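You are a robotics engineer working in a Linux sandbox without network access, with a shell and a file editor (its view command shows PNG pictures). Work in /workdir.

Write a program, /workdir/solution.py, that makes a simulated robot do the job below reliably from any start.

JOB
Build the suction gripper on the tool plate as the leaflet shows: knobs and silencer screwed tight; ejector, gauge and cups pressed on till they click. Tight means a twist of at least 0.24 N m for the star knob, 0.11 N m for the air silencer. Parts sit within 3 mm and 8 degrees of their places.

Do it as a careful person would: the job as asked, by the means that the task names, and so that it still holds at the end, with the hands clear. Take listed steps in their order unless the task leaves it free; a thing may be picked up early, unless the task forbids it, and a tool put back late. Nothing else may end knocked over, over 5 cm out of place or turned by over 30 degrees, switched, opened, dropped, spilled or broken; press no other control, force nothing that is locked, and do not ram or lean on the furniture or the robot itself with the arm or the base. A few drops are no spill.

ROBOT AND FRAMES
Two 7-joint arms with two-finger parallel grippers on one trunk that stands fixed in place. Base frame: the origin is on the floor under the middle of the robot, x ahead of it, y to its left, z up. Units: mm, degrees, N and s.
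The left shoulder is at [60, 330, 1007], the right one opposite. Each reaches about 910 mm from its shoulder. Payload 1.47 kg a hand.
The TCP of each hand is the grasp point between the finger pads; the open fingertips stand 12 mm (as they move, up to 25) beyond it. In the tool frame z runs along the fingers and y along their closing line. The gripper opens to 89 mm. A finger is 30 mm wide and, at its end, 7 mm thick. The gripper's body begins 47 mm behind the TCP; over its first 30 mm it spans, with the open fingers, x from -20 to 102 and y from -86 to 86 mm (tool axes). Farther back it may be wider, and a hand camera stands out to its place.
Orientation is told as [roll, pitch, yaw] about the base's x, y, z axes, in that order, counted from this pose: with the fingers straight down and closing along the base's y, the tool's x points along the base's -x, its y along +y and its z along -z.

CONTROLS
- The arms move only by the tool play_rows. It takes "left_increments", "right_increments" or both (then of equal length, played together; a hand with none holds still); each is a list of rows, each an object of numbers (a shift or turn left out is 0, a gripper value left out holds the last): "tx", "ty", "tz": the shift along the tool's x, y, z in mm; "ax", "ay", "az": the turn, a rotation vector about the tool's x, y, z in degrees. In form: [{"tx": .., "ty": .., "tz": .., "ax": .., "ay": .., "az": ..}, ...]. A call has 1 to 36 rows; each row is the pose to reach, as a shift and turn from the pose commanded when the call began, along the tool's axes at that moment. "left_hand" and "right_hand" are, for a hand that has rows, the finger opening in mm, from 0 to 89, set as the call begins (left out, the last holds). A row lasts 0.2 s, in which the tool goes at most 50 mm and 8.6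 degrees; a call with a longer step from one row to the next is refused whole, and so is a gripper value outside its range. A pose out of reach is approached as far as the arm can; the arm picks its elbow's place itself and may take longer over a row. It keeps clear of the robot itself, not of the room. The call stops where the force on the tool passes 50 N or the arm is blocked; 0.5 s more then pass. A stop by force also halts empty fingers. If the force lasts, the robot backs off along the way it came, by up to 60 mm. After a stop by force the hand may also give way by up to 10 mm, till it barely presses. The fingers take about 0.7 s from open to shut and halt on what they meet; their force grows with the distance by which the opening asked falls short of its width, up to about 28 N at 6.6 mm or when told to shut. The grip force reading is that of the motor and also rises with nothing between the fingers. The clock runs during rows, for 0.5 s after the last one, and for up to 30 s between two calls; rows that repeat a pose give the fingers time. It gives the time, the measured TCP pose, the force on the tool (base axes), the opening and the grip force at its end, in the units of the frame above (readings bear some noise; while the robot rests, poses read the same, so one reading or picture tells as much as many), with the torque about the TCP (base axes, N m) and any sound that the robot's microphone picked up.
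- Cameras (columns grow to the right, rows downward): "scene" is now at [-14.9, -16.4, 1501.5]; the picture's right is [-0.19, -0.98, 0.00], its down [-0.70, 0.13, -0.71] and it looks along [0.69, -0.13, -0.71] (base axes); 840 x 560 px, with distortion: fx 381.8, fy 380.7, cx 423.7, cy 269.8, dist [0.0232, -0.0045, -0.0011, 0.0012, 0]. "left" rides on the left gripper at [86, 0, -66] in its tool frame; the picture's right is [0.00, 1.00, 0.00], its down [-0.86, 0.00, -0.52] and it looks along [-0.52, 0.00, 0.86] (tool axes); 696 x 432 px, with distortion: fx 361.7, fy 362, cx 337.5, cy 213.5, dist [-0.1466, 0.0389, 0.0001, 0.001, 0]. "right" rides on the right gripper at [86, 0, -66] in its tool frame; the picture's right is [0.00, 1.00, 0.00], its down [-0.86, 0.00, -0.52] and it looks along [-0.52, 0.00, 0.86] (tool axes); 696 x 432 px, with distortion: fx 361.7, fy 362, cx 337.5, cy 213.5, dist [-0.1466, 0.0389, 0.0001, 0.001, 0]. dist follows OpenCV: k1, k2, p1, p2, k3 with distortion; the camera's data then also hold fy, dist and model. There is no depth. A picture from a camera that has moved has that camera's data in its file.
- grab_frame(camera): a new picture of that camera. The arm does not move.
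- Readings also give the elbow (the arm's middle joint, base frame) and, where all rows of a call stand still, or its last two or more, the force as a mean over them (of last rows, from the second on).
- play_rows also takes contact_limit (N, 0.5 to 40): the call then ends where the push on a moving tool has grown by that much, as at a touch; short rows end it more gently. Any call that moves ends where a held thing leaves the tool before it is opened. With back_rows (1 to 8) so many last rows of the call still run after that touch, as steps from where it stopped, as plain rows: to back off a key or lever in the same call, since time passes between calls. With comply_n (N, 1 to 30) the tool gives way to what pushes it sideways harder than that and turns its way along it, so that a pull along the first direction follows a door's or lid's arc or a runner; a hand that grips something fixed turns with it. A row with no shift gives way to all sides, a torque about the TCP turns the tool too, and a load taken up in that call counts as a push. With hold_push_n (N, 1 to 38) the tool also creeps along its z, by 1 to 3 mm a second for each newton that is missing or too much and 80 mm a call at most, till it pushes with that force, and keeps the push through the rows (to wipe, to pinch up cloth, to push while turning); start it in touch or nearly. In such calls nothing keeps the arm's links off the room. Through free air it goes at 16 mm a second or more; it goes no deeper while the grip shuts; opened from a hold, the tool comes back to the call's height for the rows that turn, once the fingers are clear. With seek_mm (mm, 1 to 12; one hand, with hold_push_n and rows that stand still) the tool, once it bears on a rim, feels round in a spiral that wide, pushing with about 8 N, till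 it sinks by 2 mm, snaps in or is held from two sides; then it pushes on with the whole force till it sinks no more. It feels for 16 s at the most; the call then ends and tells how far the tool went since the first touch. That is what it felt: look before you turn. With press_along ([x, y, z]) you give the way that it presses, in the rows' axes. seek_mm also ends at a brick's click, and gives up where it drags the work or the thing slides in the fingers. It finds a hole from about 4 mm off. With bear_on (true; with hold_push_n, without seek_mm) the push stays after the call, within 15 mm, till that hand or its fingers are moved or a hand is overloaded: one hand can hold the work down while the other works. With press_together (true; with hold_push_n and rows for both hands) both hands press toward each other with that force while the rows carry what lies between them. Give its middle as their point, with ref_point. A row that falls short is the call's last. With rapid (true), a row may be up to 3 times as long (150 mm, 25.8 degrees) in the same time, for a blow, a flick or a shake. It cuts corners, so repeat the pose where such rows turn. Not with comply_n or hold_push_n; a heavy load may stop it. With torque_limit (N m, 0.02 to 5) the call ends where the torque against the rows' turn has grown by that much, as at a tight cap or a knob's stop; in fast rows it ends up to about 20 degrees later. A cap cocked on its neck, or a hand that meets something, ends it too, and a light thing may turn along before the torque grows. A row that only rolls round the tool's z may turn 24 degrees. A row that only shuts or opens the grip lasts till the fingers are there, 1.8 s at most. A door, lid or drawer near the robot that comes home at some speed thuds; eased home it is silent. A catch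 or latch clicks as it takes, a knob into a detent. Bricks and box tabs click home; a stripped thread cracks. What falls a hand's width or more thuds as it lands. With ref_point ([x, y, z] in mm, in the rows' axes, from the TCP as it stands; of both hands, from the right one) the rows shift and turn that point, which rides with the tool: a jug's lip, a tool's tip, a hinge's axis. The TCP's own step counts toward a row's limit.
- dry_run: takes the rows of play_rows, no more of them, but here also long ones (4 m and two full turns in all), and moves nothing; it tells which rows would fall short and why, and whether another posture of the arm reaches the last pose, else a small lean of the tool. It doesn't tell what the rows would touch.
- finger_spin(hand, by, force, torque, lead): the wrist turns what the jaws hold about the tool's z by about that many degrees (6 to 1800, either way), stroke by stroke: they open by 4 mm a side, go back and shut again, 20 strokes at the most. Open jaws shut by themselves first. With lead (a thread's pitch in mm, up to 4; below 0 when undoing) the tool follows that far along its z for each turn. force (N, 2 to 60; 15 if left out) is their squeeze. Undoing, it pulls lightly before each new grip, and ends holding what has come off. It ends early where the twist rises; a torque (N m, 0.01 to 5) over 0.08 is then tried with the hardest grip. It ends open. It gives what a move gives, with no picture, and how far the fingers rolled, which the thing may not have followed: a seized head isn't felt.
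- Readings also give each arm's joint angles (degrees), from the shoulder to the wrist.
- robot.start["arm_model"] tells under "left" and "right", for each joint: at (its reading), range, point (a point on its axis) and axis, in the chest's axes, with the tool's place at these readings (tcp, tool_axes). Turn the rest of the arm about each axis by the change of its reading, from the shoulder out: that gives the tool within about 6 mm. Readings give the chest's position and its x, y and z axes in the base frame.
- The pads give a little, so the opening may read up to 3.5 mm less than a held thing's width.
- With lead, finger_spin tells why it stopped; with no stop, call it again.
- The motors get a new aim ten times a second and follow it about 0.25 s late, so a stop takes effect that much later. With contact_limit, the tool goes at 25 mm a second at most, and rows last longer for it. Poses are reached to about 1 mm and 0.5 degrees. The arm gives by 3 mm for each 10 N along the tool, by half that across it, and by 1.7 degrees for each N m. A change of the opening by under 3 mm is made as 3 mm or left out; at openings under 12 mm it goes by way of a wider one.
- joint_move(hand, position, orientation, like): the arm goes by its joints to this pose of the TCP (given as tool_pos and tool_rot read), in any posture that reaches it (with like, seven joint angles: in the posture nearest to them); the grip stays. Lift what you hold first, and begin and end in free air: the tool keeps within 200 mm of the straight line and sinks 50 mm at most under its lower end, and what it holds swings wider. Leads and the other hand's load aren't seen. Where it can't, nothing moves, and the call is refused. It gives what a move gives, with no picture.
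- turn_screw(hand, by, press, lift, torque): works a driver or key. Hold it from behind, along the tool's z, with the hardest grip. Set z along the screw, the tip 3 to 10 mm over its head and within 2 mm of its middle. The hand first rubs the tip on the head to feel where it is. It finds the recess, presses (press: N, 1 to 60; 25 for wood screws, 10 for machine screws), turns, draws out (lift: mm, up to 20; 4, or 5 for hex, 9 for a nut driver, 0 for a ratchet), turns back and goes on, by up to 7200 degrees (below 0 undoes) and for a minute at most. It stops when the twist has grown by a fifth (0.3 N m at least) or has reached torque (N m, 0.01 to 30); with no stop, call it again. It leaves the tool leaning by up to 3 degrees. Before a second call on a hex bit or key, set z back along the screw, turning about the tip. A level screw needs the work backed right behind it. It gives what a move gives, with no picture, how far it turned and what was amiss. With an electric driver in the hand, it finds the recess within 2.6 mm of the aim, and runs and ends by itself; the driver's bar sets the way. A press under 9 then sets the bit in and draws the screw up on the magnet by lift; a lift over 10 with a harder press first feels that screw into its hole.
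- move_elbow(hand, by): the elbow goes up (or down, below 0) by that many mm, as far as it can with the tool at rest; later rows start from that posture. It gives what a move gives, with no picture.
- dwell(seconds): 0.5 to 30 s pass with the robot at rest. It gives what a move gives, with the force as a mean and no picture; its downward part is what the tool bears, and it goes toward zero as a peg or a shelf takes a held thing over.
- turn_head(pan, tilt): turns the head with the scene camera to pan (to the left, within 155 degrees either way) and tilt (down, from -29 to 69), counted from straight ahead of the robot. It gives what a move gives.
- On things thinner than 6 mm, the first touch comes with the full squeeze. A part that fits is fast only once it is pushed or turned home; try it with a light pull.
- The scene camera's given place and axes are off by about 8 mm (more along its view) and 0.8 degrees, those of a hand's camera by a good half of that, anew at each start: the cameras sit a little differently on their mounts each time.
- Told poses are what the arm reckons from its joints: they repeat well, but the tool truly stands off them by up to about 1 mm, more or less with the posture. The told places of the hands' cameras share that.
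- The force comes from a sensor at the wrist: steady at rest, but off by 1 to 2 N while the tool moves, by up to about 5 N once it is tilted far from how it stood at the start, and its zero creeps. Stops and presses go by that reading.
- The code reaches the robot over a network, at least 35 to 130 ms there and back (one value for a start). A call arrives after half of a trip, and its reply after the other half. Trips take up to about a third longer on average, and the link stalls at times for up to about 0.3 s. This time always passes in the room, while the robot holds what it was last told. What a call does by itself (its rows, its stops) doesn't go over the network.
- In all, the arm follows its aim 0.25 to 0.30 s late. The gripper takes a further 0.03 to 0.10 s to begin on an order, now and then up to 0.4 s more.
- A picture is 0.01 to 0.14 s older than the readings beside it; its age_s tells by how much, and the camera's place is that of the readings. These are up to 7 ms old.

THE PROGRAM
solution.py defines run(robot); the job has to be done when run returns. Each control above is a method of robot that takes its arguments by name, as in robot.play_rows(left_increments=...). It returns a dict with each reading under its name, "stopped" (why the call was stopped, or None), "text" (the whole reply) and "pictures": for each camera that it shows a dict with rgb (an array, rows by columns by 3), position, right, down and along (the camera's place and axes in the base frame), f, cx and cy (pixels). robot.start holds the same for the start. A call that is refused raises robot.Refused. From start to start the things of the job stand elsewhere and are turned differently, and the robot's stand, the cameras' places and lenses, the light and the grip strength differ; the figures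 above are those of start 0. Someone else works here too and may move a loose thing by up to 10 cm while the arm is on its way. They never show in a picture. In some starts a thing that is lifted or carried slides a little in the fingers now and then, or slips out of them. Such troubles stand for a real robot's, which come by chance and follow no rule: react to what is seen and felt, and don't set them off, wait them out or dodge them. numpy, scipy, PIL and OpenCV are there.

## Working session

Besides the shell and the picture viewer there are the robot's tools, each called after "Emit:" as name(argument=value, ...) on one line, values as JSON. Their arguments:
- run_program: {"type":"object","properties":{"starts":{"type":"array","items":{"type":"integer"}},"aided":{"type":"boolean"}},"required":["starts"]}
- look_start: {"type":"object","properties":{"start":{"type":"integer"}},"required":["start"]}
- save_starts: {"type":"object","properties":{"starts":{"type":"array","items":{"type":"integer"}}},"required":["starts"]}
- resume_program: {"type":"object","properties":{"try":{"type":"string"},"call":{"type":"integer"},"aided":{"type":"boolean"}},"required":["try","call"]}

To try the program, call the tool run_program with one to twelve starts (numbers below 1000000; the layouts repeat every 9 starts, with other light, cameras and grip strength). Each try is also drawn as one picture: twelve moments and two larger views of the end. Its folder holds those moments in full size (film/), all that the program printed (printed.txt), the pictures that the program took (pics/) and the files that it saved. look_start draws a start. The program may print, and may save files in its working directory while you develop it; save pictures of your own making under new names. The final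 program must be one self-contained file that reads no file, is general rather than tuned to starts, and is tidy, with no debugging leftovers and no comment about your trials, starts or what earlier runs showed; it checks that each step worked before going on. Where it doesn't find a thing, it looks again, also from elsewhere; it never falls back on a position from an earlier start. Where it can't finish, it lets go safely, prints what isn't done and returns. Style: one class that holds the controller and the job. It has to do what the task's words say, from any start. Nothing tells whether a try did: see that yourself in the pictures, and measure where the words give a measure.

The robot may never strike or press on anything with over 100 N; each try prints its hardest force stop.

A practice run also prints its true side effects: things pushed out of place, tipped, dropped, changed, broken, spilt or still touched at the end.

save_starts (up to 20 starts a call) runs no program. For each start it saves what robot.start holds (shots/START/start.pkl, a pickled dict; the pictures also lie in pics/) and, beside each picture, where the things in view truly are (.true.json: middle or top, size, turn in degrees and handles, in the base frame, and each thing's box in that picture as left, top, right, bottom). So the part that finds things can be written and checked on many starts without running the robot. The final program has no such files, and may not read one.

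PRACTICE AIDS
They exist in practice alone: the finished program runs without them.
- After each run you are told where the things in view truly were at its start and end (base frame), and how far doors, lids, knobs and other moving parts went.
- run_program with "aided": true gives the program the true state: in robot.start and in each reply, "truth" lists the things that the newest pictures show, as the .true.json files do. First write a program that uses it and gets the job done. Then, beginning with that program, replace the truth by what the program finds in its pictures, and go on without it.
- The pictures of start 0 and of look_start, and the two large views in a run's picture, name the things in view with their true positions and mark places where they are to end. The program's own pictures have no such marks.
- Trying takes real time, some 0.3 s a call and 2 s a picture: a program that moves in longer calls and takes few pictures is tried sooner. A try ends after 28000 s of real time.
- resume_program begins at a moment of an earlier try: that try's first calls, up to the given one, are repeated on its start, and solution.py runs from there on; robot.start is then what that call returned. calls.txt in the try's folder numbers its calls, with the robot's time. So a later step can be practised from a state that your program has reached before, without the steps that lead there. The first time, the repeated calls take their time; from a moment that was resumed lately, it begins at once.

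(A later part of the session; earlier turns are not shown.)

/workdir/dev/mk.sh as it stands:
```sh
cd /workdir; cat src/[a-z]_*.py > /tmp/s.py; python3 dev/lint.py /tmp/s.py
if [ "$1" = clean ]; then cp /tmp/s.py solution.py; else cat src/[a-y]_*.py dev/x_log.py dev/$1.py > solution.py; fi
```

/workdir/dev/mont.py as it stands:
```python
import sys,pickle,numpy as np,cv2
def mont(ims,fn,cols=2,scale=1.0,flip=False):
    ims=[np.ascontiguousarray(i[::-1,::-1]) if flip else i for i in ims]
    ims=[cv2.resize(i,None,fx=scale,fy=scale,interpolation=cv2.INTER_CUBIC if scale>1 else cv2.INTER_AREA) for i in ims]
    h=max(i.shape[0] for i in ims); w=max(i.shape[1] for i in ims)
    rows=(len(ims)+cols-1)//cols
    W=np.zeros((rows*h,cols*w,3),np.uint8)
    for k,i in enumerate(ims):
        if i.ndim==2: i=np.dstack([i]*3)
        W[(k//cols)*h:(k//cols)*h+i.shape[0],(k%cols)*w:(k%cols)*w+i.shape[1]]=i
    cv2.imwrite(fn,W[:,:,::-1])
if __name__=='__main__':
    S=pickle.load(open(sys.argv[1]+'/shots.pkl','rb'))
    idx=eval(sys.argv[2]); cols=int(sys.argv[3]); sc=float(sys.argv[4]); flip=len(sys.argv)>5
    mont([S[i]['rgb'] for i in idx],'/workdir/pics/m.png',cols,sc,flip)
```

View /workdir/runs/056_start163/film.png

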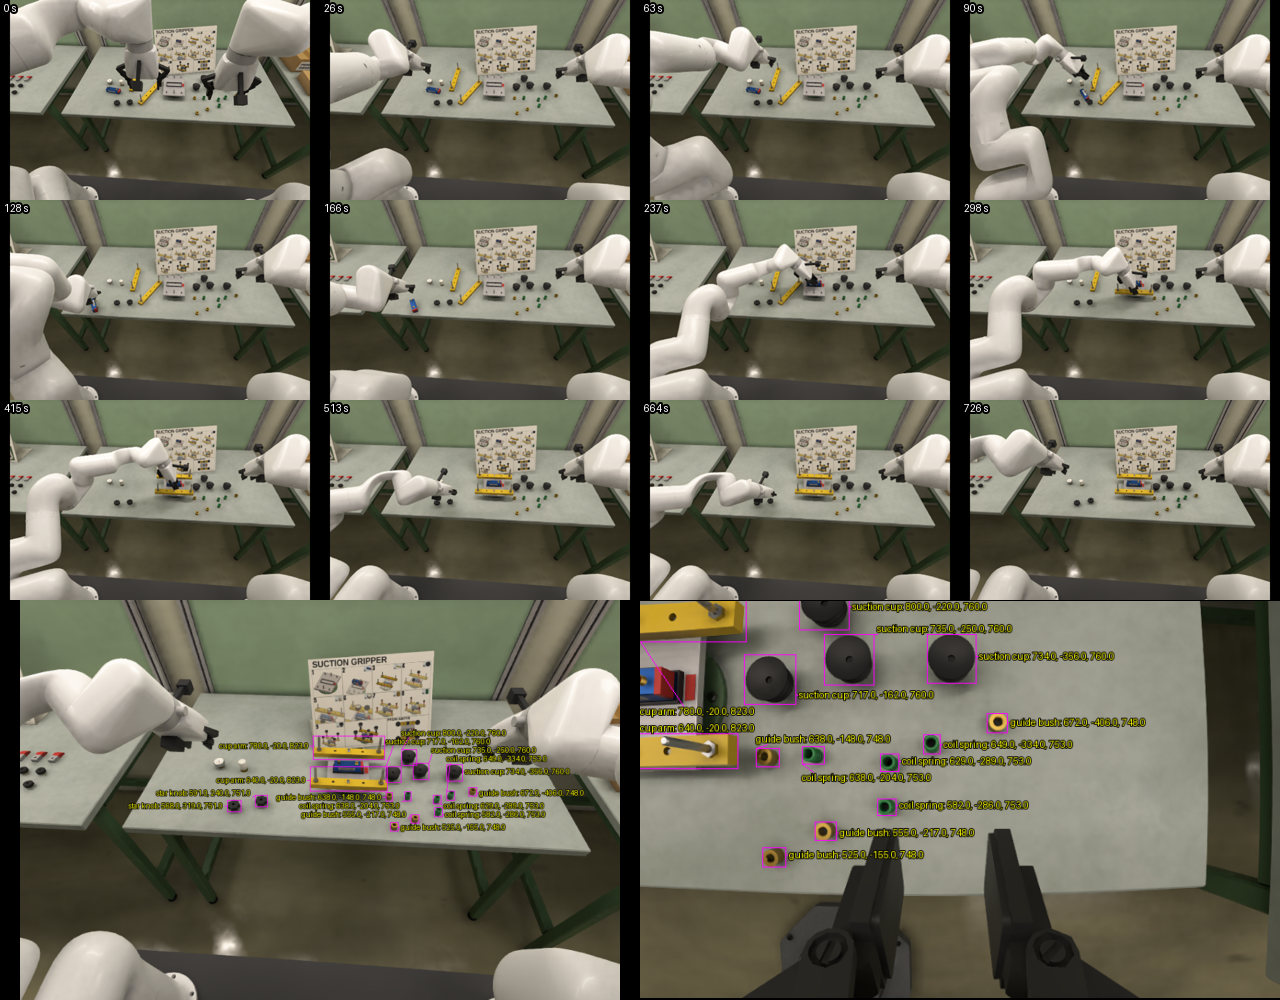

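View /workdir/runs/056_start166/film.png

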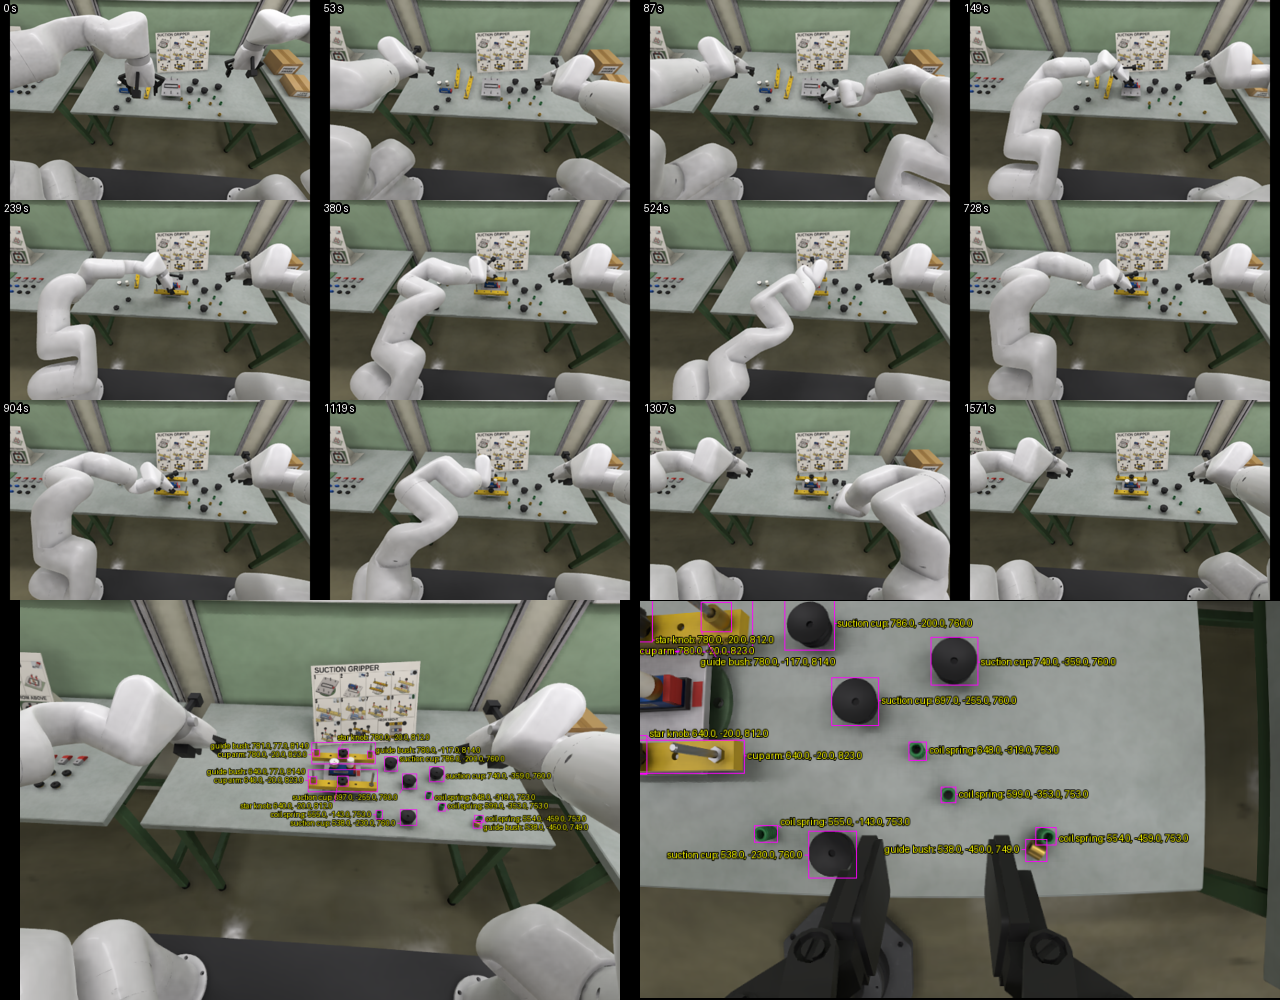

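```bash
cd /workdir && ls runs/056_start163 && ls runs/056_start163/pics | tail -20 && wc -l runs/056_start163/calls.txt && sed -n 225,300p runs/056_start163/calls.txt | cut -c1-200; cat dev/res.sh; cat dev/x_log.py; cat dev/resume.py dev/full.py
```

```text
calls.txt
film
film.png
pics
printed.txt
solution.py
485_left.json
485_left.png
489_left.json
489_left.png
506_left.json
506_left.png
509_left.json
509_left.png
517_left.json
517_left.png
521_left.json
521_left.png
538_left.json
538_left.png
541_left.json
541_left.png
547_left.json
547_left.png
551_left.json
551_left.png
516 runs/056_start163/calls.txt
225 342.4 s play_rows
226 343.6 s play_rows
227 345.3 s play_rows
228 346.5 s play_rows
229 348.3 s play_rows
230 349.6 s play_rows
231 351.2 s play_rows
232 352.5 s play_rows
233 354.2 s play_rows
234 355.5 s play_rows
235 357.1 s play_rows
236 358.4 s play_rows
237 360.1 s play_rows
238 361.4 s play_rows
239 364.4 s play_rows
240 366.4 s play_rows
241 368.0 s play_rows
242 368.1 s dry_run
243 371.8 s play_rows
244 372.1 s dry_run
245 375.0 s play_rows
246 375.1 s grab_frame
247 376.3 s dry_run
248 379.5 s play_rows
249 379.7 s grab_frame
250 380.7 s dry_run
251 383.0 s play_rows
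252 384.0 s play_rows
253 385.1 s play_rows
254 386.2 s play_rows
255 387.2 s play_rows
256 387.4 s grab_frame
257 389.3 s play_rows
258 391.8 s play_rows
259 393.1 s play_rows
260 393.2 s grab_frame
261 395.4 s dry_run
262 400.6 s play_rows
263 400.8 s grab_frame
264 402.7 s play_rows
265 403.8 s play_rows
266 404.8 s play_rows
267 405.9 s play_rows
268 409.3 s play_rows
269 410.6 s play_rows
270 411.9 s play_rows
271 414.8 s dry_run
272 418.6 s play_rows
273 418.8 s grab_frame
274 421.5 s dry_run
275 428.2 s play_rows
276 428.3 s grab_frame
277 430.1 s dry_run
278 438.5 s play_rows
279 441.5 s play_rows
280 442.6 s play_rows
281 443.6 s play_rows
282 444.7 s play_rows
283 445.8 s play_rows
284 445.9 s grab_frame
285 447.2 s play_rows
286 449.7 s play_rows
287 450.9 s play_rows
288 451.1 s grab_frame
289 451.9 s dry_run
290 452.1 s dry_run
291 452.2 s dry_run
292 452.4 s dry_run
293 452.5 s dry_run
294 454.2 s play_rows
295 455.8 s dry_run
296 457.7 s play_rows
297 458.5 s play_rows
298 461.2 s play_rows
299 462.5 s play_rows
300 463.7 s play_rows
# usage: res.sh RUN call [stop] -> builds a solution that resumes there
cd /workdir
cat > dev/resume.py <<F
def run(robot):
    j=X(robot,('$1',$2)); X.prepare=lambda s:None
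    step=X.do_step
    def do_step(s,*a):
        if s.done>=${3:-99}: raise Impasse('stop')
        return step(s,*a)
    X.do_step=do_step
    try:
        j.work(); j.log('END real %.0f'%(time.time()-j.t0))
    except Exception: print(traceback.format_exc())
    finally: j.save()
F
sh dev/mk.sh resume; grep -E "^ *$2 .*== cp" runs/$1/log.txt

import pickle,os,time,traceback,builtins,copy,sys
def print(*a,**k):
    builtins.print(*a,**k)
    with open('log.txt','a') as f: builtins.print(*a,file=f)
np.set_printoptions(precision=1,suppress=True,linewidth=200)
class Thing(SimpleNamespace):
    def __init__(s,name=None,pose=None): s.name=name; s.pose=pose
    __eq__=object.__eq__; __hash__=object.__hash__
class Proxy:
    def __init__(s,r): s.r=r; s.n=0; s.start=r.start; s.Refused=r.Refused; s.last={}; s.hist=[]
    def __getattr__(s,k):
        f=getattr(s.r,k)
        def g(**kw):
            s.n+=1; r=f(**kw)
            if k!='dry_run': s.last=r
            if k!='grab_frame': s.hist.append((s.n,k,kw,{a:b for a,b in r.items() if a not in('pictures','truth')}))
            return r
        return g
def fp(p): return '(%.1f %.1f %.1f y%.0f t%.0f)'%(*p[0],yaw_of(p),tilt_of(p))
class X(GripperBuilder):
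    shots=[]; VERB=1; CP={}
    def __init__(self,robot,resume=None):
        if resume: robot.start.setdefault('arm_model',{})
        super().__init__(Proxy(robot)); self.t0=time.time()
        if resume:
            d=pickle.load(open('/workdir/runs/'+resume[0]+'/cp.pkl','rb'))[resume[1]]; d=pickle.loads(d); self.robot.n=d.pop('n'); self.__dict__.update(d); self.t0=time.time()
            self.loose=[Thing(*t) for t in self.loose]
            self.fitted=[next((s for s in STEPS if s[0]==n and np.allclose(s[1][0],p[0])),(n,p)) for n,p in self.fitted]
    def log(self,*a):
        line=' '.join(str(x) for x in ('%4d %5.0f'%(self.robot.n,self.state['t']),)+a)
        with open('log.txt','a') as f: f.write(line+'\n')
    def cp(self,tag):
        d={k:v for k,v in self.__dict__.items() if k not in('robot',)}; d['n']=self.robot.n; d['loose']=self.stock()
        d['state']={k:v for k,v in self.state.items() if k!='pictures'}
        self.CP[self.robot.n]=pickle.dumps(d); self.log('== cp',tag,'real %.0f cpu %.0f'%(time.time()-self.t0,time.process_time()))
    def truth(self,name=None):
        T=self.robot.last.get('truth') or []
        if isinstance(T,dict): T=T.get('things',T)
        return [t for t in T if name is None or name in t['name']]
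    def look(self):
        v=super().look(); shot=self.robot.last['pictures'][self.hand]
        rec={k:x for k,x in shot.items() if k!='rgb'}
        rec.update(jpg=cv2.imencode('.jpg',shot['rgb'][:,:,::-1],[1,95,cv2.IMWRITE_JPEG_SAMPLING_FACTOR,cv2.IMWRITE_JPEG_SAMPLING_FACTOR_444])[1],cam=self.hand,tool=v.tool,gap=v.gap,mount=dict(self.mount),n=self.robot.n,plates=dict(self.plates),load=copy.deepcopy(self.load),fitted=list(self.fitted),loose=self.stock(),tumbled=set(self.tumbled),truth=self.truth(),by=sys._getframe(1).f_code.co_name)
        v.idx=len(self.shots); self.shots.append(rec); return v
    def save(self):
        pickle.dump(self.shots,open('shots.pkl','wb')); pickle.dump(self.CP,open('cp.pkl','wb')); pickle.dump(self.robot.hist,open('hist.pkl','wb'))
    def play(self,paths,gap=None,**o):
        try: r=super().play(paths,gap,**o)
        finally:
            extra=[x[:160] for x in self.state['text'].split('\n') if not x.startswith(('t:','left_','right_','chest','head','left joints','right joints')) and 'as much as was asked' not in x and 'torque grew' not in x and x.strip() and 'truth' not in x[:8] and 'stops so far' not in x]
            if extra: self.log('   !',extra,self.tool()[0],'by',sys._getframe(2).f_code.co_name,sys._getframe(3).f_code.co_name)
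        return r
    def easiest_route(self,goal,gap,sequel):
        t=time.process_time(); self.nst=0; n=self.robot.n; r=super().easiest_route(goal,gap,sequel)
        self.pred=([None]+list(self.postures(r[1]+self.through(r[1][-1],[g for g in sequel[:1] if g is goal]))))[-1] if r[1] else None
        if self.nst>1 or r[0]>2 or self.robot.n>n+1: self.log('   route: tried',self.nst,'dry',self.robot.n-n,'strain %.1f'%r[0],'%.1fs'%(time.process_time()-t),np.round(self.state[self.hand+'_joint angles']).astype(int),'->',None if self.pred is None else self.pred.round().astype(int),'L'*bool(self.load))
        return r
    def strain(self,*a): self.nst+=1; return super().strain(*a)
    def travel(self,*a,**k):
        super().travel(*a,**k); q=np.array(self.state[self.hand+'_joint angles'])
        if self.pred is not None and np.abs(q-self.pred).max()>30: self.log('   MISPREDICTED',self.pred.round().astype(int),q.round().astype(int))
    def swing_to_rest(self):
        a=np.round(self.state[self.hand+'_joint angles']).astype(int); p=self.here[0]
        try: return super().swing_to_rest()
        finally: self.log('   SWING',self.hand,a,np.round(self.state[self.hand+'_joint angles']).astype(int),p,self.tool()[0],self.state['stopped'],'by',sys._getframe(3).f_code.co_name)
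    def feel(self,shift,limit=4.0,step=3.0):
        a=self.here; r=super().feel(shift,limit,step)
        if r: self.log('     felt after %.1f of %.1f'%(np.linalg.norm(self.tool()[0]-a[0]),np.linalg.norm(shift)),'F',self.force())
        return r
    def lower(self,part,place,grips):
        r=super().lower(part,place,grips)
        self.log('     lower',*[chain(self.tool(h),g)[0]-place[0] for h,g in grips.items()],'F',self.force(),'gap',self.gap()); return r
    def slide_home(self,part,place,grips):
        n=self.robot.n
        try: return super().slide_home(part,place,grips)
        finally:
            if self.robot.n>n: self.log('     SLID calls',self.robot.n-n,'rise %.1f'%self.rise(place,grips))
    def calibrate(self,s,h=None):
        r=super().calibrate(s,h); self.log('cal',self.hand,len(s),'%.2f'%r,fp(self.plate)); return r
    def notice(self,view):
        old={id(t):(t,t.pose) for t in self.loose}; t0=time.process_time(); r=super().notice(view); new={id(t):t for t in self.loose}
        f=lambda s,t,p:'%s%s%s%s'%(s,t.name,middle_of(t.name,p).round().astype(int)[:2+int(p[0][2]>780)],'' if standing(p) else 't%.0f'%tilt_of(p))
        ch=[f('+',t,t.pose) for k,t in new.items() if k not in old]+[f('-',t,p) for k,(t,p) in old.items() if k not in new]
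        dt=time.process_time()-t0
        if ch or dt>3: self.log('  notice #%d %.1fs'%(view.idx,dt),*ch,'missing',dict(self.missing()) if self.done or len(self.plates)>1 else '')
        return r
    def pick_up(self,thing,plan):
        self.log('  pick' if plan.purpose=='take' else '  '+plan.purpose.upper(),thing.name,fp(thing.pose),plan.hand,'hd %.0f tilt %.0f room %.1f'%(wrap(heading_of(plan.tool)),np.degrees(np.arctan2(plan.tool[1][2,0],-plan.tool[1][2,2])),plan.room),'slant'*int(plan.way[2]<.99),'#%d'%(len(self.shots)-1))
        r=super().pick_up(thing,plan)
        if not r: self.log('  PICK FAILED',self.state['stopped'],self.gap())
        return r
    def grasp(self,*a):
        r=super().grasp(*a)
        if not r or not a[-1]: self.log('   grasp',r,'gap',self.gap())
        return r
    def set_down(self,pose,way):
        self.log('   set down',fp(pose)); return super().set_down(pose,way)
    def check_load(self,view):
        L=self.load; g=chain(view.tool,L.grip); r=super().check_load(view); q=chain(view.tool,L.grip)
        T=[t for t in self.truth(L.name) if np.linalg.norm(np.array(t['centre'][:2])-q[0][:2])<25]
        tr=''.join(' true %s tilt %s'%(np.array(t['centre'])-q[0]-UP*(37.5 if L.name=='arm' else PARTS[L.name].height/2),t['tilt']) for t in T)
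        self.log('   load #%d'%view.idx,q[0]-g[0],'bias %.1f sup %.2f/%d gap %.1f'%(L.bias or 0,r.support,r.seen,self.gap()),tr); return r
    def measure(self,view,place):
        r=super().measure(view,place); self.log('   measure #%d'%view.idx,r[0]-place[0],'%.1f'%wrap(yaw_of(r)-yaw_of(place)),'FAILED'*(r is place),'hd %.0f'%wrap(heading_of(view.tool))); return r
    def locate_arm(self):
        r=super().locate_arm(); self.log('   arm at',fp(r),'#%d'%(len(self.shots)-1),self.lf); return r
    def fit(self,view,model,guess,*a,**k):
        r=super().fit(view,model,guess,*a,**k)
        if sys._getframe(2).f_code.co_name=='locate_arm' or sys._getframe(1).f_code.co_name=='locate_arm':
            if getattr(self,'lfi',None)!=view.idx or r.closeness>self.lfc: self.lfi=view.idx; self.lfc=r.closeness; self.lf=fp(chain(inverse(self.plate),r.pose))+' %.2f'%r.support
        return r
    def press_home(self,part,place,grips,zero):
        self.fs=[]; self.pg=(place,grips)
        try: return super().press_home(part,place,grips,zero)
        finally: self.log('   press',' '.join(self.fs),'rise %.1f'%self.rise(place,grips))
    def push(self,force,zero):
        r=super().push(force,zero)
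        if force: self.fs.append('%.0f/%.1f'%(r,self.rise(*self.pg)))
        return r
    def twist(self,p):
        r=super().twist(p); self.tw.append('%.2f'%r); return r
    def screw_home(self,part,place,z):
        self.tw=[]; self.fs=[]; self.pg=(place,{self.hand:self.load.grip})
        try: return super().screw_home(part,place,z)
        finally: self.log('   screw',self.strokes,' '.join(self.tw[:6]),'|',' '.join(self.tw[-10:]))
    def regain(self,part,place):
        n=self.robot.n; r=super().regain(part,place)
        if self.robot.n>n: self.log('   REGAIN',r is not None)
        return r
    def do_step(self,name,spot):
        self.cp(self.done); self.log('STEP',self.done,name,spot[0]); return super().do_step(name,spot)
def run(robot):
    j=X(robot,('050_start125',547)); X.prepare=lambda s:None
    step=X.do_step
    def do_step(s,*a):
        if s.done>=7: raise Impasse('stop')
        return step(s,*a)
    X.do_step=do_step
    try:
        j.work(); j.log('END real %.0f'%(time.time()-j.t0))
    except Exception: print(traceback.format_exc())
    finally: j.save()
def run(robot):
    j=X(robot)
    try:
        j.work(); j.log('END real %.0f cpu %.0f'%(time.time()-j.t0,time.process_time()))
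    except Exception: print(traceback.format_exc())
    finally: j.save()
```

```bash
cd /workdir && cp solution.py /tmp/clean_056.py && ls runs/056_start166/pics | grep png | tail -45 | tr '\n' ' '; echo; cat runs/056_start166/pics/$(ls runs/056_start166/pics | grep json | tail -1); sh dev/mk.sh full
```

```text
669_right.png 673_right.png 676_right.png 687_right.png 694_right.png 698_right.png 701_right.png 712_right.png 719_right.png 724_right.png 727_right.png 738_right.png 745_right.png 749_right.png 756_right.png 759_right.png 766_right.png 781_right.png 784_right.png 791_right.png 800_right.png 807_right.png 816_right.png 820_right.png 835_right.png 838_right.png 845_right.png 854_right.png 858_right.png 867_right.png 874_right.png 884_right.png 891_right.png 900_right.png 907_right.png 916_right.png 923_right.png 932_right.png 939_right.png 948_right.png 955_right.png 965_right.png 972_right.png 981_right.png 987_right.png 
{"position": [506.6, -504.7, 911.7], "right": [0.8645, -0.5025, -0.0013], "down": [-0.3622, -0.6213, -0.6948], "along": [0.3484, 0.6012, -0.7191], "f": 361.7, "cx": 337.5, "cy": 213.5, "fy": 362.0, "dist": [-0.1466, 0.0389, 0.0001, 0.001, 0], "model": "radial", "age_s": 0.04}unused globals ['PIN_TOP', '_', 'lobe', 'skeleton']
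```

Emit:
run_program(starts=[163,166])

```text
start 163: the program ran to its end; ended at 1675 s after 967 calls; force stops 0; side effects: none; picture: runs/057_start163/film.png
truly, at the start (base frame, mm): cup arm middle [674.0, 128.0, 778.0], turned -29.0 degrees; guide bush middle [638.0, -148.0, 748.0], turned 60.0 degrees; coil spring middle [638.0, -204.0, 753.0], turned 57.0 degrees; guide bush middle [525.0, -155.0, 748.0], turned 55.0 degrees; coil spring middle [629.0, -289.0, 753.0], turned 124.0 degrees; cup arm middle [791.0, 247.0, 778.0], turned -3.0 degrees; guide bush middle [555.0, -217.0, 748.0], turned 66.0 degrees; coil spring middle [582.0, -286.0, 753.0], turned 59.0 degrees; guide bush middle [672.0, -406.0, 748.0], turned 111.0 degrees; coil spring middle [649.0, -334.0, 753.0], turned 53.0 degrees; star knob middle [578.0, 243.0, 751.0], turned 89.0 degrees; suction cup middle [717.0, -162.0, 760.0], turned 63.0 degrees; suction cup middle [735.0, -250.0, 760.0], turned 101.0 degrees; star knob middle [568.0, 319.0, 751.0], turned 109.0 degrees; suction cup middle [800.0, -220.0, 760.0], turned 90.0 degrees; suction cup middle [734.0, -356.0, 760.0], turned 100.0 degrees
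truly, at the end (base frame, mm): cup arm middle [780.0, -20.0, 823.0], turned -90.0 degrees; guide bush middle [640.0, -117.0, 814.0], turned 1.0 degrees; coil spring middle [781.0, 77.0, 835.0], turned 77.0 degrees; guide bush middle [780.0, 77.0, 814.0], turned 66.0 degrees; coil spring middle [781.0, -117.0, 835.0], turned 135.0 degrees; cup arm middle [640.0, -20.0, 823.0], turned -90.0 degrees; guide bush middle [781.0, -117.0, 814.0], turned 76.0 degrees; coil spring middle [641.0, -117.0, 835.0], turned 79.0 degrees; guide bush middle [641.0, 77.0, 814.0], turned 162.0 degrees; coil spring middle [640.0, 77.0, 835.0], turned 82.0 degrees; star knob middle [780.0, -20.0, 812.0], turned 80.0 degrees; suction cup middle [640.0, -117.0, 868.0], turned 23.0 degrees; suction cup middle [640.0, 77.0, 868.0], turned 121.0 degrees; star knob middle [640.0, -20.0, 812.0], turned 72.0 degrees; suction cup middle [780.0, 77.0, 868.0], turned 109.0 degrees; suction cup middle [780.0, -117.0, 868.0], turned 121.0 degrees
Trouble: a part slipped out of the fingers.
The suction gripper is built.

start 166: the program ran to its end; ended at 1608 s after 944 calls; force stops 0; side effects: none; picture: runs/057_start166/film.png
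truly, at the start (base frame, mm): cup arm middle [732.0, 144.0, 778.0], turned -4.0 degrees; guide bush middle [625.0, -95.0, 748.0], turned 120.0 degrees; coil spring middle [621.0, -211.0, 753.0], turned 121.0 degrees; guide bush middle [593.0, -146.0, 748.0], turned 100.0 degrees; coil spring middle [555.0, -143.0, 753.0], turned 67.0 degrees; cup arm middle [828.0, 246.0, 778.0], turned 5.0 degrees; guide bush middle [512.0, -328.0, 748.0], turned 95.0 degrees; coil spring middle [648.0, -319.0, 753.0], turned 74.0 degrees; guide bush middle [597.0, -286.0, 748.0], turned 106.0 degrees; coil spring middle [599.0, -353.0, 753.0], turned 64.0 degrees; star knob middle [594.0, 269.0, 751.0], turned 121.0 degrees; suction cup middle [698.0, -154.0, 760.0], turned 94.0 degrees; suction cup middle [697.0, -255.0, 760.0], turned 80.0 degrees; star knob middle [521.0, 332.0, 751.0], turned 87.0 degrees; suction cup middle [786.0, -200.0, 760.0], turned 91.0 degrees; suction cup middle [740.0, -359.0, 760.0], turned 77.0 degrees
truly, at the end (base frame, mm): cup arm middle [780.0, -20.0, 823.0], turned -90.0 degrees; guide bush middle [780.0, -117.0, 814.0], turned 97.0 degrees; coil spring middle [640.0, 77.0, 835.0], turned 141.0 degrees; guide bush middle [640.0, -117.0, 814.0], turned 120.0 degrees; coil spring middle [781.0, 77.0, 835.0], turned 77.0 degrees; cup arm middle [640.0, -20.0, 823.0], turned -90.0 degrees; guide bush middle [781.0, 77.0, 814.0], turned 124.0 degrees; coil spring middle [780.0, -117.0, 835.0], turned 84.0 degrees; guide bush middle [640.0, 77.0, 814.0], turned 145.0 degrees; coil spring middle [640.0, -117.0, 835.0], turned 91.0 degrees; star knob middle [780.0, -20.0, 812.0], turned 103.0 degrees; suction cup middle [640.0, -117.0,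 868.0], turned 44.0 degrees; suction cup middle [779.0, -117.0, 868.0], turned 90.0 degrees; star knob middle [640.0, -20.0, 812.0], turned 46.0 degrees; suction cup middle [640.0, 77.0, 868.0], turned 72.0 degrees; suction cup middle [781.0, 77.0, 868.0], turned 108.0 degrees
The suction gripper is built.
```

```bash
cd /workdir && cat > dev/mp.py <<'E'
import sys,cv2,numpy as np,glob,json
run,names,cols,sc=sys.argv[1],sys.argv[2].split(),int(sys.argv[3]),float(sys.argv[4])
ims=[]
for n in names:
    f=glob.glob(f'/workdir/runs/{run}/pics/{int(n):03d}_*.png')[0]
    im=cv2.resize(cv2.imread(f),None,fx=sc,fy=sc,interpolation=cv2.INTER_AREA)
    j=json.load(open(f[:-4]+'.json'))
    cv2.putText(im,n+' '+str(np.round(j['position']).astype(int)),(4,14),0,0.45,(0,0,255),1); ims.append(im)
while len(ims)%cols: ims.append(ims[0]*0)
cv2.imwrite('/workdir/pics/m.png',np.vstack([np.hstack(ims[i:i+cols]) for i in range(0,len(ims),cols)]))
E
python3 dev/mp.py 056_start166 "738 745 749 756 759 766 781 784 791 800 807 816 820 835 838 845" 4 0.55
```

```text
(no output)
```

View /workdir/pics/m.png

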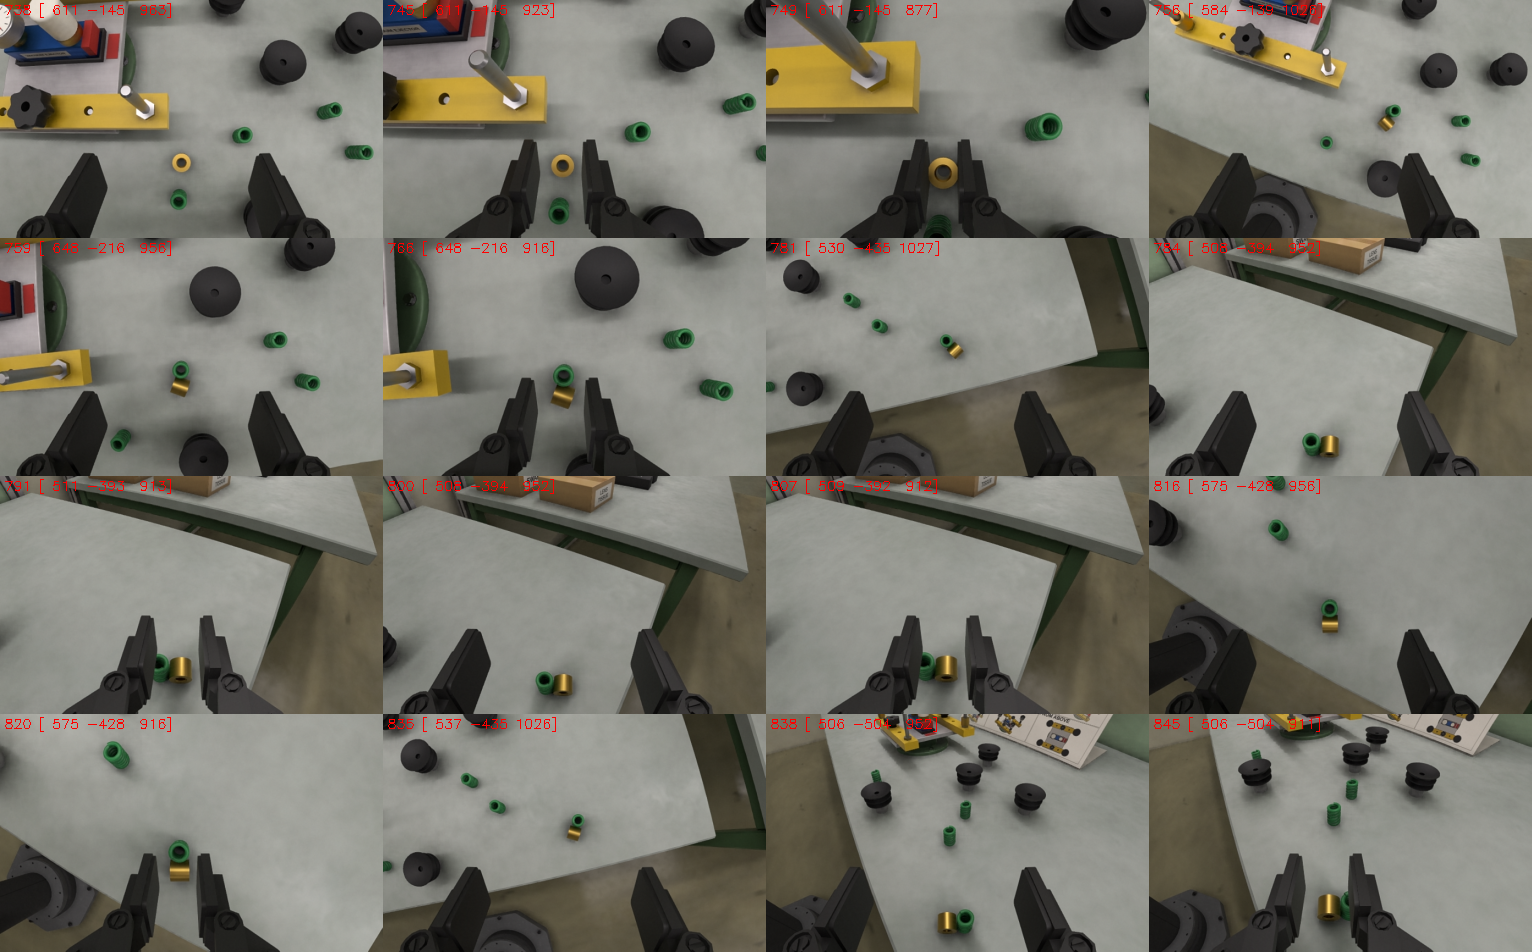

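```bash
cd /workdir/dev && cat simrep.sh sub.py && cat t83.py && wc -l t80.py off.py && cat t80.py
```

```text
awk '{print $2}' $1 | sort | uniq -c; grep -E "FAIL|BLOCKED|NOGOAL|place|min -|min 0\." $1 | python3 -c "
import sys,re
for l in sys.stdin:
    h,e=l.strip().split('|'); out=[]
    for x in e.split(';'):
        k=re.sub(r',y.*','',x.split(' ',2)[-1])
        if not out or out[-1][0]!=k: out.append([k,x,1])
        else: out[-1][2]+=1
    print((h+'|'+';'.join(x+(' x%d'%n if n>1 else '') for k,x,n in out))[:${2:-500}])
"
def sub(f,a,b):
    f='/workdir/src/'+f if not f.startswith('dev') else '/workdir/'+f
    s=open(f).read(); assert s.count(a)==1,(f,a,s.count(a)); open(f,'w').write(s.replace(a,b))
from t80 import *
REAL=pickle.load(open('/tmp/layouts.pkl','rb'))
class M(S):
    def handle(s,thing,plan,replan):
        if s.done==s.k and not s.moved and plan.purpose=='take':
            rng=s.rng
            for _ in range(200):
                a=rng.uniform(0,360); d=turn(a*UP)@[rng.uniform(50,100),0,0]; n=thing.name
                p=about(shifted(thing.pose,d),thing.pose[0]+d,rng.uniform(-30,30))
                if PARTS[n].round and n not in('knob','gauge') and rng.random()<0.25:
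                    p=resting(n,turn(rng.uniform(0,360)*UP)@turn([FALLS[n].rolls[rng.integers(len(FALLS[n].rolls))] if n=='cup' else 90,0,0]),PARTS[n].height/2*UP,p[0],740)
                if free(n,p,s.stock(thing),4) and 480<p[0][0]<(915 if n!='arm' else 950): break
            thing.pose=p; s.moved=True; s.ev=['%d MOVED %s(%.0f,%.0f) t%.0f'%(s.done,n,*middle_of(n,p)[:2],tilt_of(p))]; return False
        if plan.purpose in('tip','drag'):
            s.hand=plan.hand; s.rooms.append(plan.room); s.ev.append('%d %s room %.1f'%(s.done,plan.purpose,plan.room)+' BLOCKED'*int(plan.room<-1.5))
            if plan.room<-1.5: s.balked.append(plan.tool)
            else:
                p=plan.poses[-1]; thing.pose=upright(np.r_[p[0][:2],740]) if thing.name in('bush','spring') and plumb(p) else p
            return False
        return super().handle(thing,plan,replan)
def one(seed):
    rng=np.random.default_rng(seed); L=layout(rng) if seed%2 else [(n,at_height(p,740)) for n,p in REAL[seed//2%len(REAL)]]; t0=time.time()
    s=M(FakeRobot()); s.plates={'left':PL,'right':PL}; s.loose=[Thing(*t) for t in L]; s.ev=[]; s.rooms=[]; res='ok'; s.rng=rng; s.k=rng.integers(19) if seed<2000 else 1+seed//2%2; s.moved=False
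    try:
        for name,spot in STEPS:
            s.make_room(); place=chain(PL,STEPS[2][1] if name=='arm' else spot)
            s.fetch(name,place); s.plan_place(name,s.grip,place)
            s.fitted.append((name,spot)); s.done+=1
    except (Impasse,Trouble) as e: res='FAIL step %d %s'%(s.done,e)
    line='%d %s min %.1f %.0fs | %s'%(seed,res,min(s.rooms or [9]),time.time()-t0,'; '.join(s.ev))
    open(sys.argv[3],'a').write(line+'\n')
if __name__=='__main__':
    with Pool(2) as P: P.map(one,range(int(sys.argv[1]),int(sys.argv[2])),1)
  49 t80.py
  28 off.py
  77 total
from off import *
from scipy.spatial import cKDTree
from multiprocessing import Pool
import os
PL=upright([710,-20,785])
R=[('arm',(620,750),(110,170),(-37,37)),('arm',(650,840),(205,265),(-15,15)),('ejector',(650,730),(295,405),(-110,-45)),('silencer',(725,910),(175,365),(0,0)),('gauge',(665,895),(245,440),(-180,-95))]
R+=[('knob',(510,720),(225,430),(0,60))]*2+[('cup',(575,835),(-380,-110),(0,0))]*4+[('bush',(505,705),(-460,-65),(0,0))]*4+[('spring',(510,765),(-440,-55),(0,0))]*4
foot=lambda n,p: placed(p,SKELETONS[n])[:,:2]
def free(n,p,L,gap=16):
    f=foot(n,p)
    if cKDTree(foot('plate',PL)).query(f)[0].min()<1 or np.all(np.abs(p[0][:2]-PL[0][:2])<(87,65)): return False
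    return not L or cKDTree(np.vstack([foot(*t) for t in L])).query(f)[0].min()>gap and all(apart(p,q)>25 for _,q in L)
def layout(rng):
    while True:
        L=[]
        for n,xs,ys,a in R:
            for _ in range(300):
                p=upright([rng.uniform(*xs),rng.uniform(*ys),740],rng.uniform(*a))
                if free(n,p,L): L.append((n,p)); break
            else: break
        else: return L
class S(GripperBuilder):
    def take_stock(s):
        pts=cKDTree(cloud(s.stock()+s.assembly())[:,:2]); s.bare|=pts.query(placed(s.plate,SPOTS)[:,:2])[0]>30
    def handle(s,thing,plan,replan):
        s.hand=plan.hand; tag='%d %s %s(%.0f,%.0f,y%.0f) hd%.0f room %.1f'%(s.done,plan.purpose,thing.name,*thing.pose[0][:2],yaw_of(thing.pose),wrap(heading_of(plan.tool)),plan.room)
        s.rooms.append(plan.room)
        if plan.room<-1.5: s.ev.append(tag+' BLOCKED'); s.balked.append(plan.tool); return False
        if plan.purpose=='shift':
            goal=s.plan_clearing(thing,plan)
            if goal is None: s.ev.append(tag+' NOGOAL'); s.balked.append(plan.tool); return False
            s.ev.append(tag+' ->(%.0f,%.0f)'%tuple(goal[0][:2])); thing.pose=goal; return False
        if plan.room<3: s.ev.append(tag)
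        s.grip=chain(inverse(plan.tool),thing.pose); s.loose.remove(thing); return True
def one(seed):
    rng=np.random.default_rng(seed); L=layout(rng); t0=time.time()
    s=S(FakeRobot()); s.plates={'left':PL,'right':PL}; s.loose=[Thing(*t) for t in L]; s.ev=[]; s.rooms=[]; res='ok'
    try:
        for name,spot in STEPS:
            s.make_room(); place=chain(PL,STEPS[2][1] if name=='arm' else spot)
            s.fetch(name,place); p=s.plan_place(name,s.grip,place); tool=chain(p,inverse(s.grip))
            room=min(s.clearance(shifted(tool,r*UP),PARTS[name].width+PLAY,s.obstacles(s.assembly()+s.stock(),p[0])) for r in (0,20,40))
            if room<1.5 and name!='ejector': s.ev.append('%d place %s room %.1f'%(s.done,name,room))
            s.fitted.append((name,spot)); s.done+=1
    except (Impasse,Trouble) as e: res='FAIL step %d %s'%(s.done,e)
    line='%d %s min %.1f %.0fs | %s'%(seed,res,min(s.rooms),time.time()-t0,'; '.join(s.ev))
    open(sys.argv[3],'a').write(line+'\n')
if __name__=='__main__':
    with Pool(2) as P: P.map(one,range(int(sys.argv[1]),int(sys.argv[2])),1)
```

```bash
cd /workdir && grep -n "== cp" runs/057_start163/log.txt | head -5; sed -n 1,70p runs/057_start163/log.txt | cut -c1-190; grep -n "== cp" runs/057_start166/log.txt | sed -n 9,13p; awk '$4=="grab_frame"{n++} {print $0, n}' runs/056_start166/calls.txt | sed -n 690,730p; ls runs/056_start166/pics | grep png | cat -n | sed -n '/745_/,/759_/p'; nproc
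```

```text
12:  44    65 == cp 0 real 59 cpu 7
37: 131   193 == cp 1 real 178 cpu 19
53: 189   288 == cp 2 real 267 cpu 25
61: 217   328 == cp 3 real 304 cpu 28
70: 345   631 == cp 4 real 533 cpu 30
   1     4    SWING left [  50  -16  -11  110   -3   85 -141] [ -2 -14   0 137   3  26  -4] [ 380.4   94.  1104. ] [ 560.5  350.2 1009.9] None by run
   2     7    SWING right [  63  -32  -25  122  -13   88 -138] [ -3 -14   0 137   4  26  -5] [ 350.2 -175.6 1098.6] [ 560.4 -350.  1010.1] None by run
  12    21 cal left 5 0.17 (710.0 -19.9 784.7 y0 t0)
  24    40 cal right 5 0.23 (711.2 -21.4 786.5 y-0 t0)
  24    40 cal right 5 0.32 (711.2 -21.5 785.4 y-0 t0)
  27    44   notice #10 0.5s +cup[ 734 -357] +cup[ 735 -252] +cup[ 801 -222] +bush[ 671 -408] +spring[ 629 -291] +spring[ 639 -205] +spring[ 648 -336] missing {'ejector': 1, 'arm': 2, 'knob'
  30    48   notice #11 0.3s +cup[ 718 -164] +bush[ 555 -217] +bush[ 638 -149] +spring[ 582 -287] missing {'ejector': 1, 'arm': 2, 'knob': 2, 'silencer': 1, 'gauge': 1, 'bush': 1}
  33    51   notice #12 0.5s +bush[ 525 -154] missing {'ejector': 1, 'arm': 2, 'knob': 2, 'silencer': 1, 'gauge': 1}
  35    54 cal left 5 0.19 (710.0 -19.9 785.4 y0 t0)
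  38    57   notice #13 0.9s +silencer[736 329] +gauge[748 412] +arm[792 247] +ejector[670 367] missing {'arm': 1, 'knob': 2}
  41    60   notice #14 1.7s +knob[568 319] +knob[578 242] +arm[674 127] missing {}
  44    65 == cp 0 real 59 cpu 7
  44    65 STEP 0 ejector [0. 0. 0.]
  47    71   pick ejector (669.2 367.5 740.4 y-100 t0) left hd -100 tilt 40 room 18.2  #16
  53    78   notice #17 1.0s +ejector[643 296] -ejector[669 367] missing {}
  54    81   PICK FAILED None 37.4
  57    84   pick ejector (643.3 296.2 740.4 y-100 t0) left hd -100 tilt 40 room 15.4  #18
  66    96    load #20 [0.  0.1 0. ] bias -1.5 sup 0.83/247 gap 28.1 
  68    99    ! ['stopped in row 8 (left hand): the held thing left the tool; the commanded pose is now the measured one'] [662.5 207.9 874.8] by travel travel
Trouble: a part slipped out of the fingers.
  73   106   notice #21 1.5s +ejector[654 193] missing {}
  76   111   SHIFT ejector (654.4 193.2 740.4 y-45 t0) left hd -45 tilt 0 room 4.3  #22
  83   123    grasp True gap 28.1
  83   123    set down (539.7 450.0 740.4 y0 t0)
  87   131      felt after 22.1 of 32.0 F [ 0.6 -0.1  0. ]
  88   132      felt after 0.8 of 10.0 F [ 0.1  0.3 -0.5]
  94   139   notice #24 0.4s +ejector[540 450] missing {}
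  95   139    route: tried 2 dry 1 strain 1.9 0.0s [ -9 -15  -6 155  -6   7   4] -> [  -2    4   -6  138  107    6 -113] 
  97   144   pick ejector (539.7 450.4 740.4 y0 t0) left hd 0 tilt 40 room 63.8  #25
  98   144    route: tried 10 dry 1 strain 1.8 0.3s [  -4    4   -4  138  106    6 -112] -> [-67  14  43 152 -22 -20  -5] 
 108   159    load #27 [-0.2 -0.1  0. ] bias -1.0 sup 0.89/244 gap 28.1 
 111   166    load #28 [-0.  -0.2  0. ] bias -1.0 sup 0.86/247 gap 28.1 
 111   166    measure #28 [-0.3  0.1  0. ] 0.1  hd -90
 116   174      lower [ 0.3 -0.5  1.5] F [ 0.7 -0.3  0. ] gap 28.1
 122   181    ! ['heard: snap'] [709.9 -13.5 825.2] by push push
 129   190    press 6/1.5 10/1.4 15/1.3 18/1.3 21/0.5 25/-0.3 rise -0.3
 131   193 == cp 1 real 178 cpu 19
 131   193 STEP 1 arm [70.  0.  0.]
 134   197   pick arm (673.9 127.7 740.4 y151 t0) left hd -29 tilt 25 room 15.5  #29
 145   212    load #31 [-0.4  0.3  0. ] bias -1.0 sup 1.00/151 gap 30.0 
 148   216    load #32 [-0.1  0.   0. ] bias -1.0 sup 1.00/150 gap 30.0 
 148   216    measure #32 [ 0.2 -0.3  0. ] 0.3  hd -90
 154   225      lower [ 0.3  0.1 10.8] F [ 0.4  0.5 -2.6] gap 30.0
 156   234      lower [ 0.1  0.4 -0. ] F [ 0.6  0.7 -2.6] gap 30.0
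 156   234      SLID calls 2 rise -0.0
 161   241    arm at (-70.0 0.0 0.0 y-90 t0) #33 (-69.7 -0.5 -0.3 y-90 t0) 0.95
 164   244    measure #34 [-0.2 -0.4  0. ] 0.2  hd -25
 171   253    measure #35 [ 0.3 -0.2  0. ] -0.0  hd 25
 180   270      lower [-0.7  1.7  9.6] [-0.   0.1  9.7] F [-1.1  0.1 -1.5] gap 8.1
 182   278      lower [-0.9  1.6  0.4] [0.6 0.  0.2] F [-1.9 -0.6  2.2] gap 8.1
 182   278      SLID calls 2 rise 0.3
 189   288    arm at (70.0 0.0 0.0 y-90 t0) #36 (70.2 -0.5 -0.5 y-90 t0) 0.96
 189   288 == cp 2 real 267 cpu 25
 189   288 STEP 2 arm [-70.   0.   0.]
 192   293   pick arm (791.8 247.0 740.4 y177 t0) left hd -3 tilt 25 room 21.0  #37
 203   306    load #39 [-0.1  0.   0. ] bias -1.0 sup 0.98/152 gap 30.0 
 206   312    load #40 [-0. -0. -0.] bias -1.0 sup 1.00/152 gap 30.0 
 206   312    measure #40 [ 0.  -0.3  0. ] 0.1  hd -90
 212   321      lower [0.2 0.3 0.1] F [0.4 0.5 0.2] gap 30.0
 217   328    arm at (-70.0 0.0 0.0 y-90 t0) #41 (-70.1 -0.6 -0.3 y-90 t0) 0.95
 217   328 == cp 3 real 304 cpu 28
 217   328 STEP 3 knob [70.  0. 16.]
 220   332   pick knob (577.5 242.7 740.4 y-104 t0) left hd -14 tilt 40 room 12.6  #42
 221   332    route: tried 5 dry 1 strain 1.8 0.2s [ 36  15 -40 141 -56 -23  46] -> [ 19  16 -18 146 -28 -24  20] 
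 231   349    load #44 [-0.3  0.1  0. ] bias -0.9 sup 1.00/113 gap 34.4 
 234   355    load #45 [-0.  0. -0.] bias -0.9 sup 0.91/113 gap 34.4 
 234   355    measure #45 [ 0.1 -0.4  0. ] 0.0  hd 13
 238   360      lower [-0.2  0.3  7.6] F [0.4 0.1 0.6] gap 34.4
 343   628    screw 29 -0.10 -0.02 -0.02 0.02 0.06 0.11 | 0.02 0.04 0.05 0.30 0.40 0.34 0.38 0.07 0.33 0.72
 345   631 == cp 4 real 533 cpu 30
93: 619  1167 == cp 8 real 952 cpu 35
100: 640  1200 == cp 9 real 982 cpu 37
109: 667  1245 == cp 10 real 1016 cpu 39
116: 692  1278 == cp 11 real 1045 cpu 41
123: 717  1310 == cp 12 real 1070 cpu 42
690 1282.9 s dry_run 72
691 1284.8 s play_rows 72
692 1286.0 s play_rows 72
693 1287.2 s play_rows 72
694 1287.4 s dry_run 72
695 1291.5 s play_rows 72
696 1291.6 s grab_frame 73
697 1292.2 s dry_run 73
698 1295.0 s play_rows 73
699 1295.1 s grab_frame 74
700 1295.8 s dry_run 74
701 1298.0 s play_rows 74
702 1299.0 s play_rows 74
703 1300.0 s play_rows 74
704 1301.0 s play_rows 74
705 1302.1 s play_rows 74
706 1302.2 s grab_frame 75
707 1303.4 s play_rows 75
708 1305.8 s play_rows 75
709 1307.2 s play_rows 75
710 1307.4 s dry_run 75
711 1311.8 s play_rows 75
712 1312.7 s play_rows 75
713 1315.1 s play_rows 75
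714 1316.2 s play_rows 75
715 1317.4 s play_rows 75
716 1318.7 s play_rows 75
717 1318.8 s dry_run 75
718 1319.8 s play_rows 75
719 1323.2 s play_rows 75
720 1323.3 s grab_frame 76
721 1324.5 s dry_run 76
722 1329.7 s play_rows 76
723 1329.8 s grab_frame 77
724 1331.2 s dry_run 77
725 1333.4 s play_rows 77
726 1334.5 s play_rows 77
727 1335.5 s play_rows 77
728 1336.5 s play_rows 77
729 1337.5 s play_rows 77
730 1337.6 s grab_frame 78
    74	745_right.png
    75	749_right.png
    76	756_right.png
    77	759_right.png
2
```

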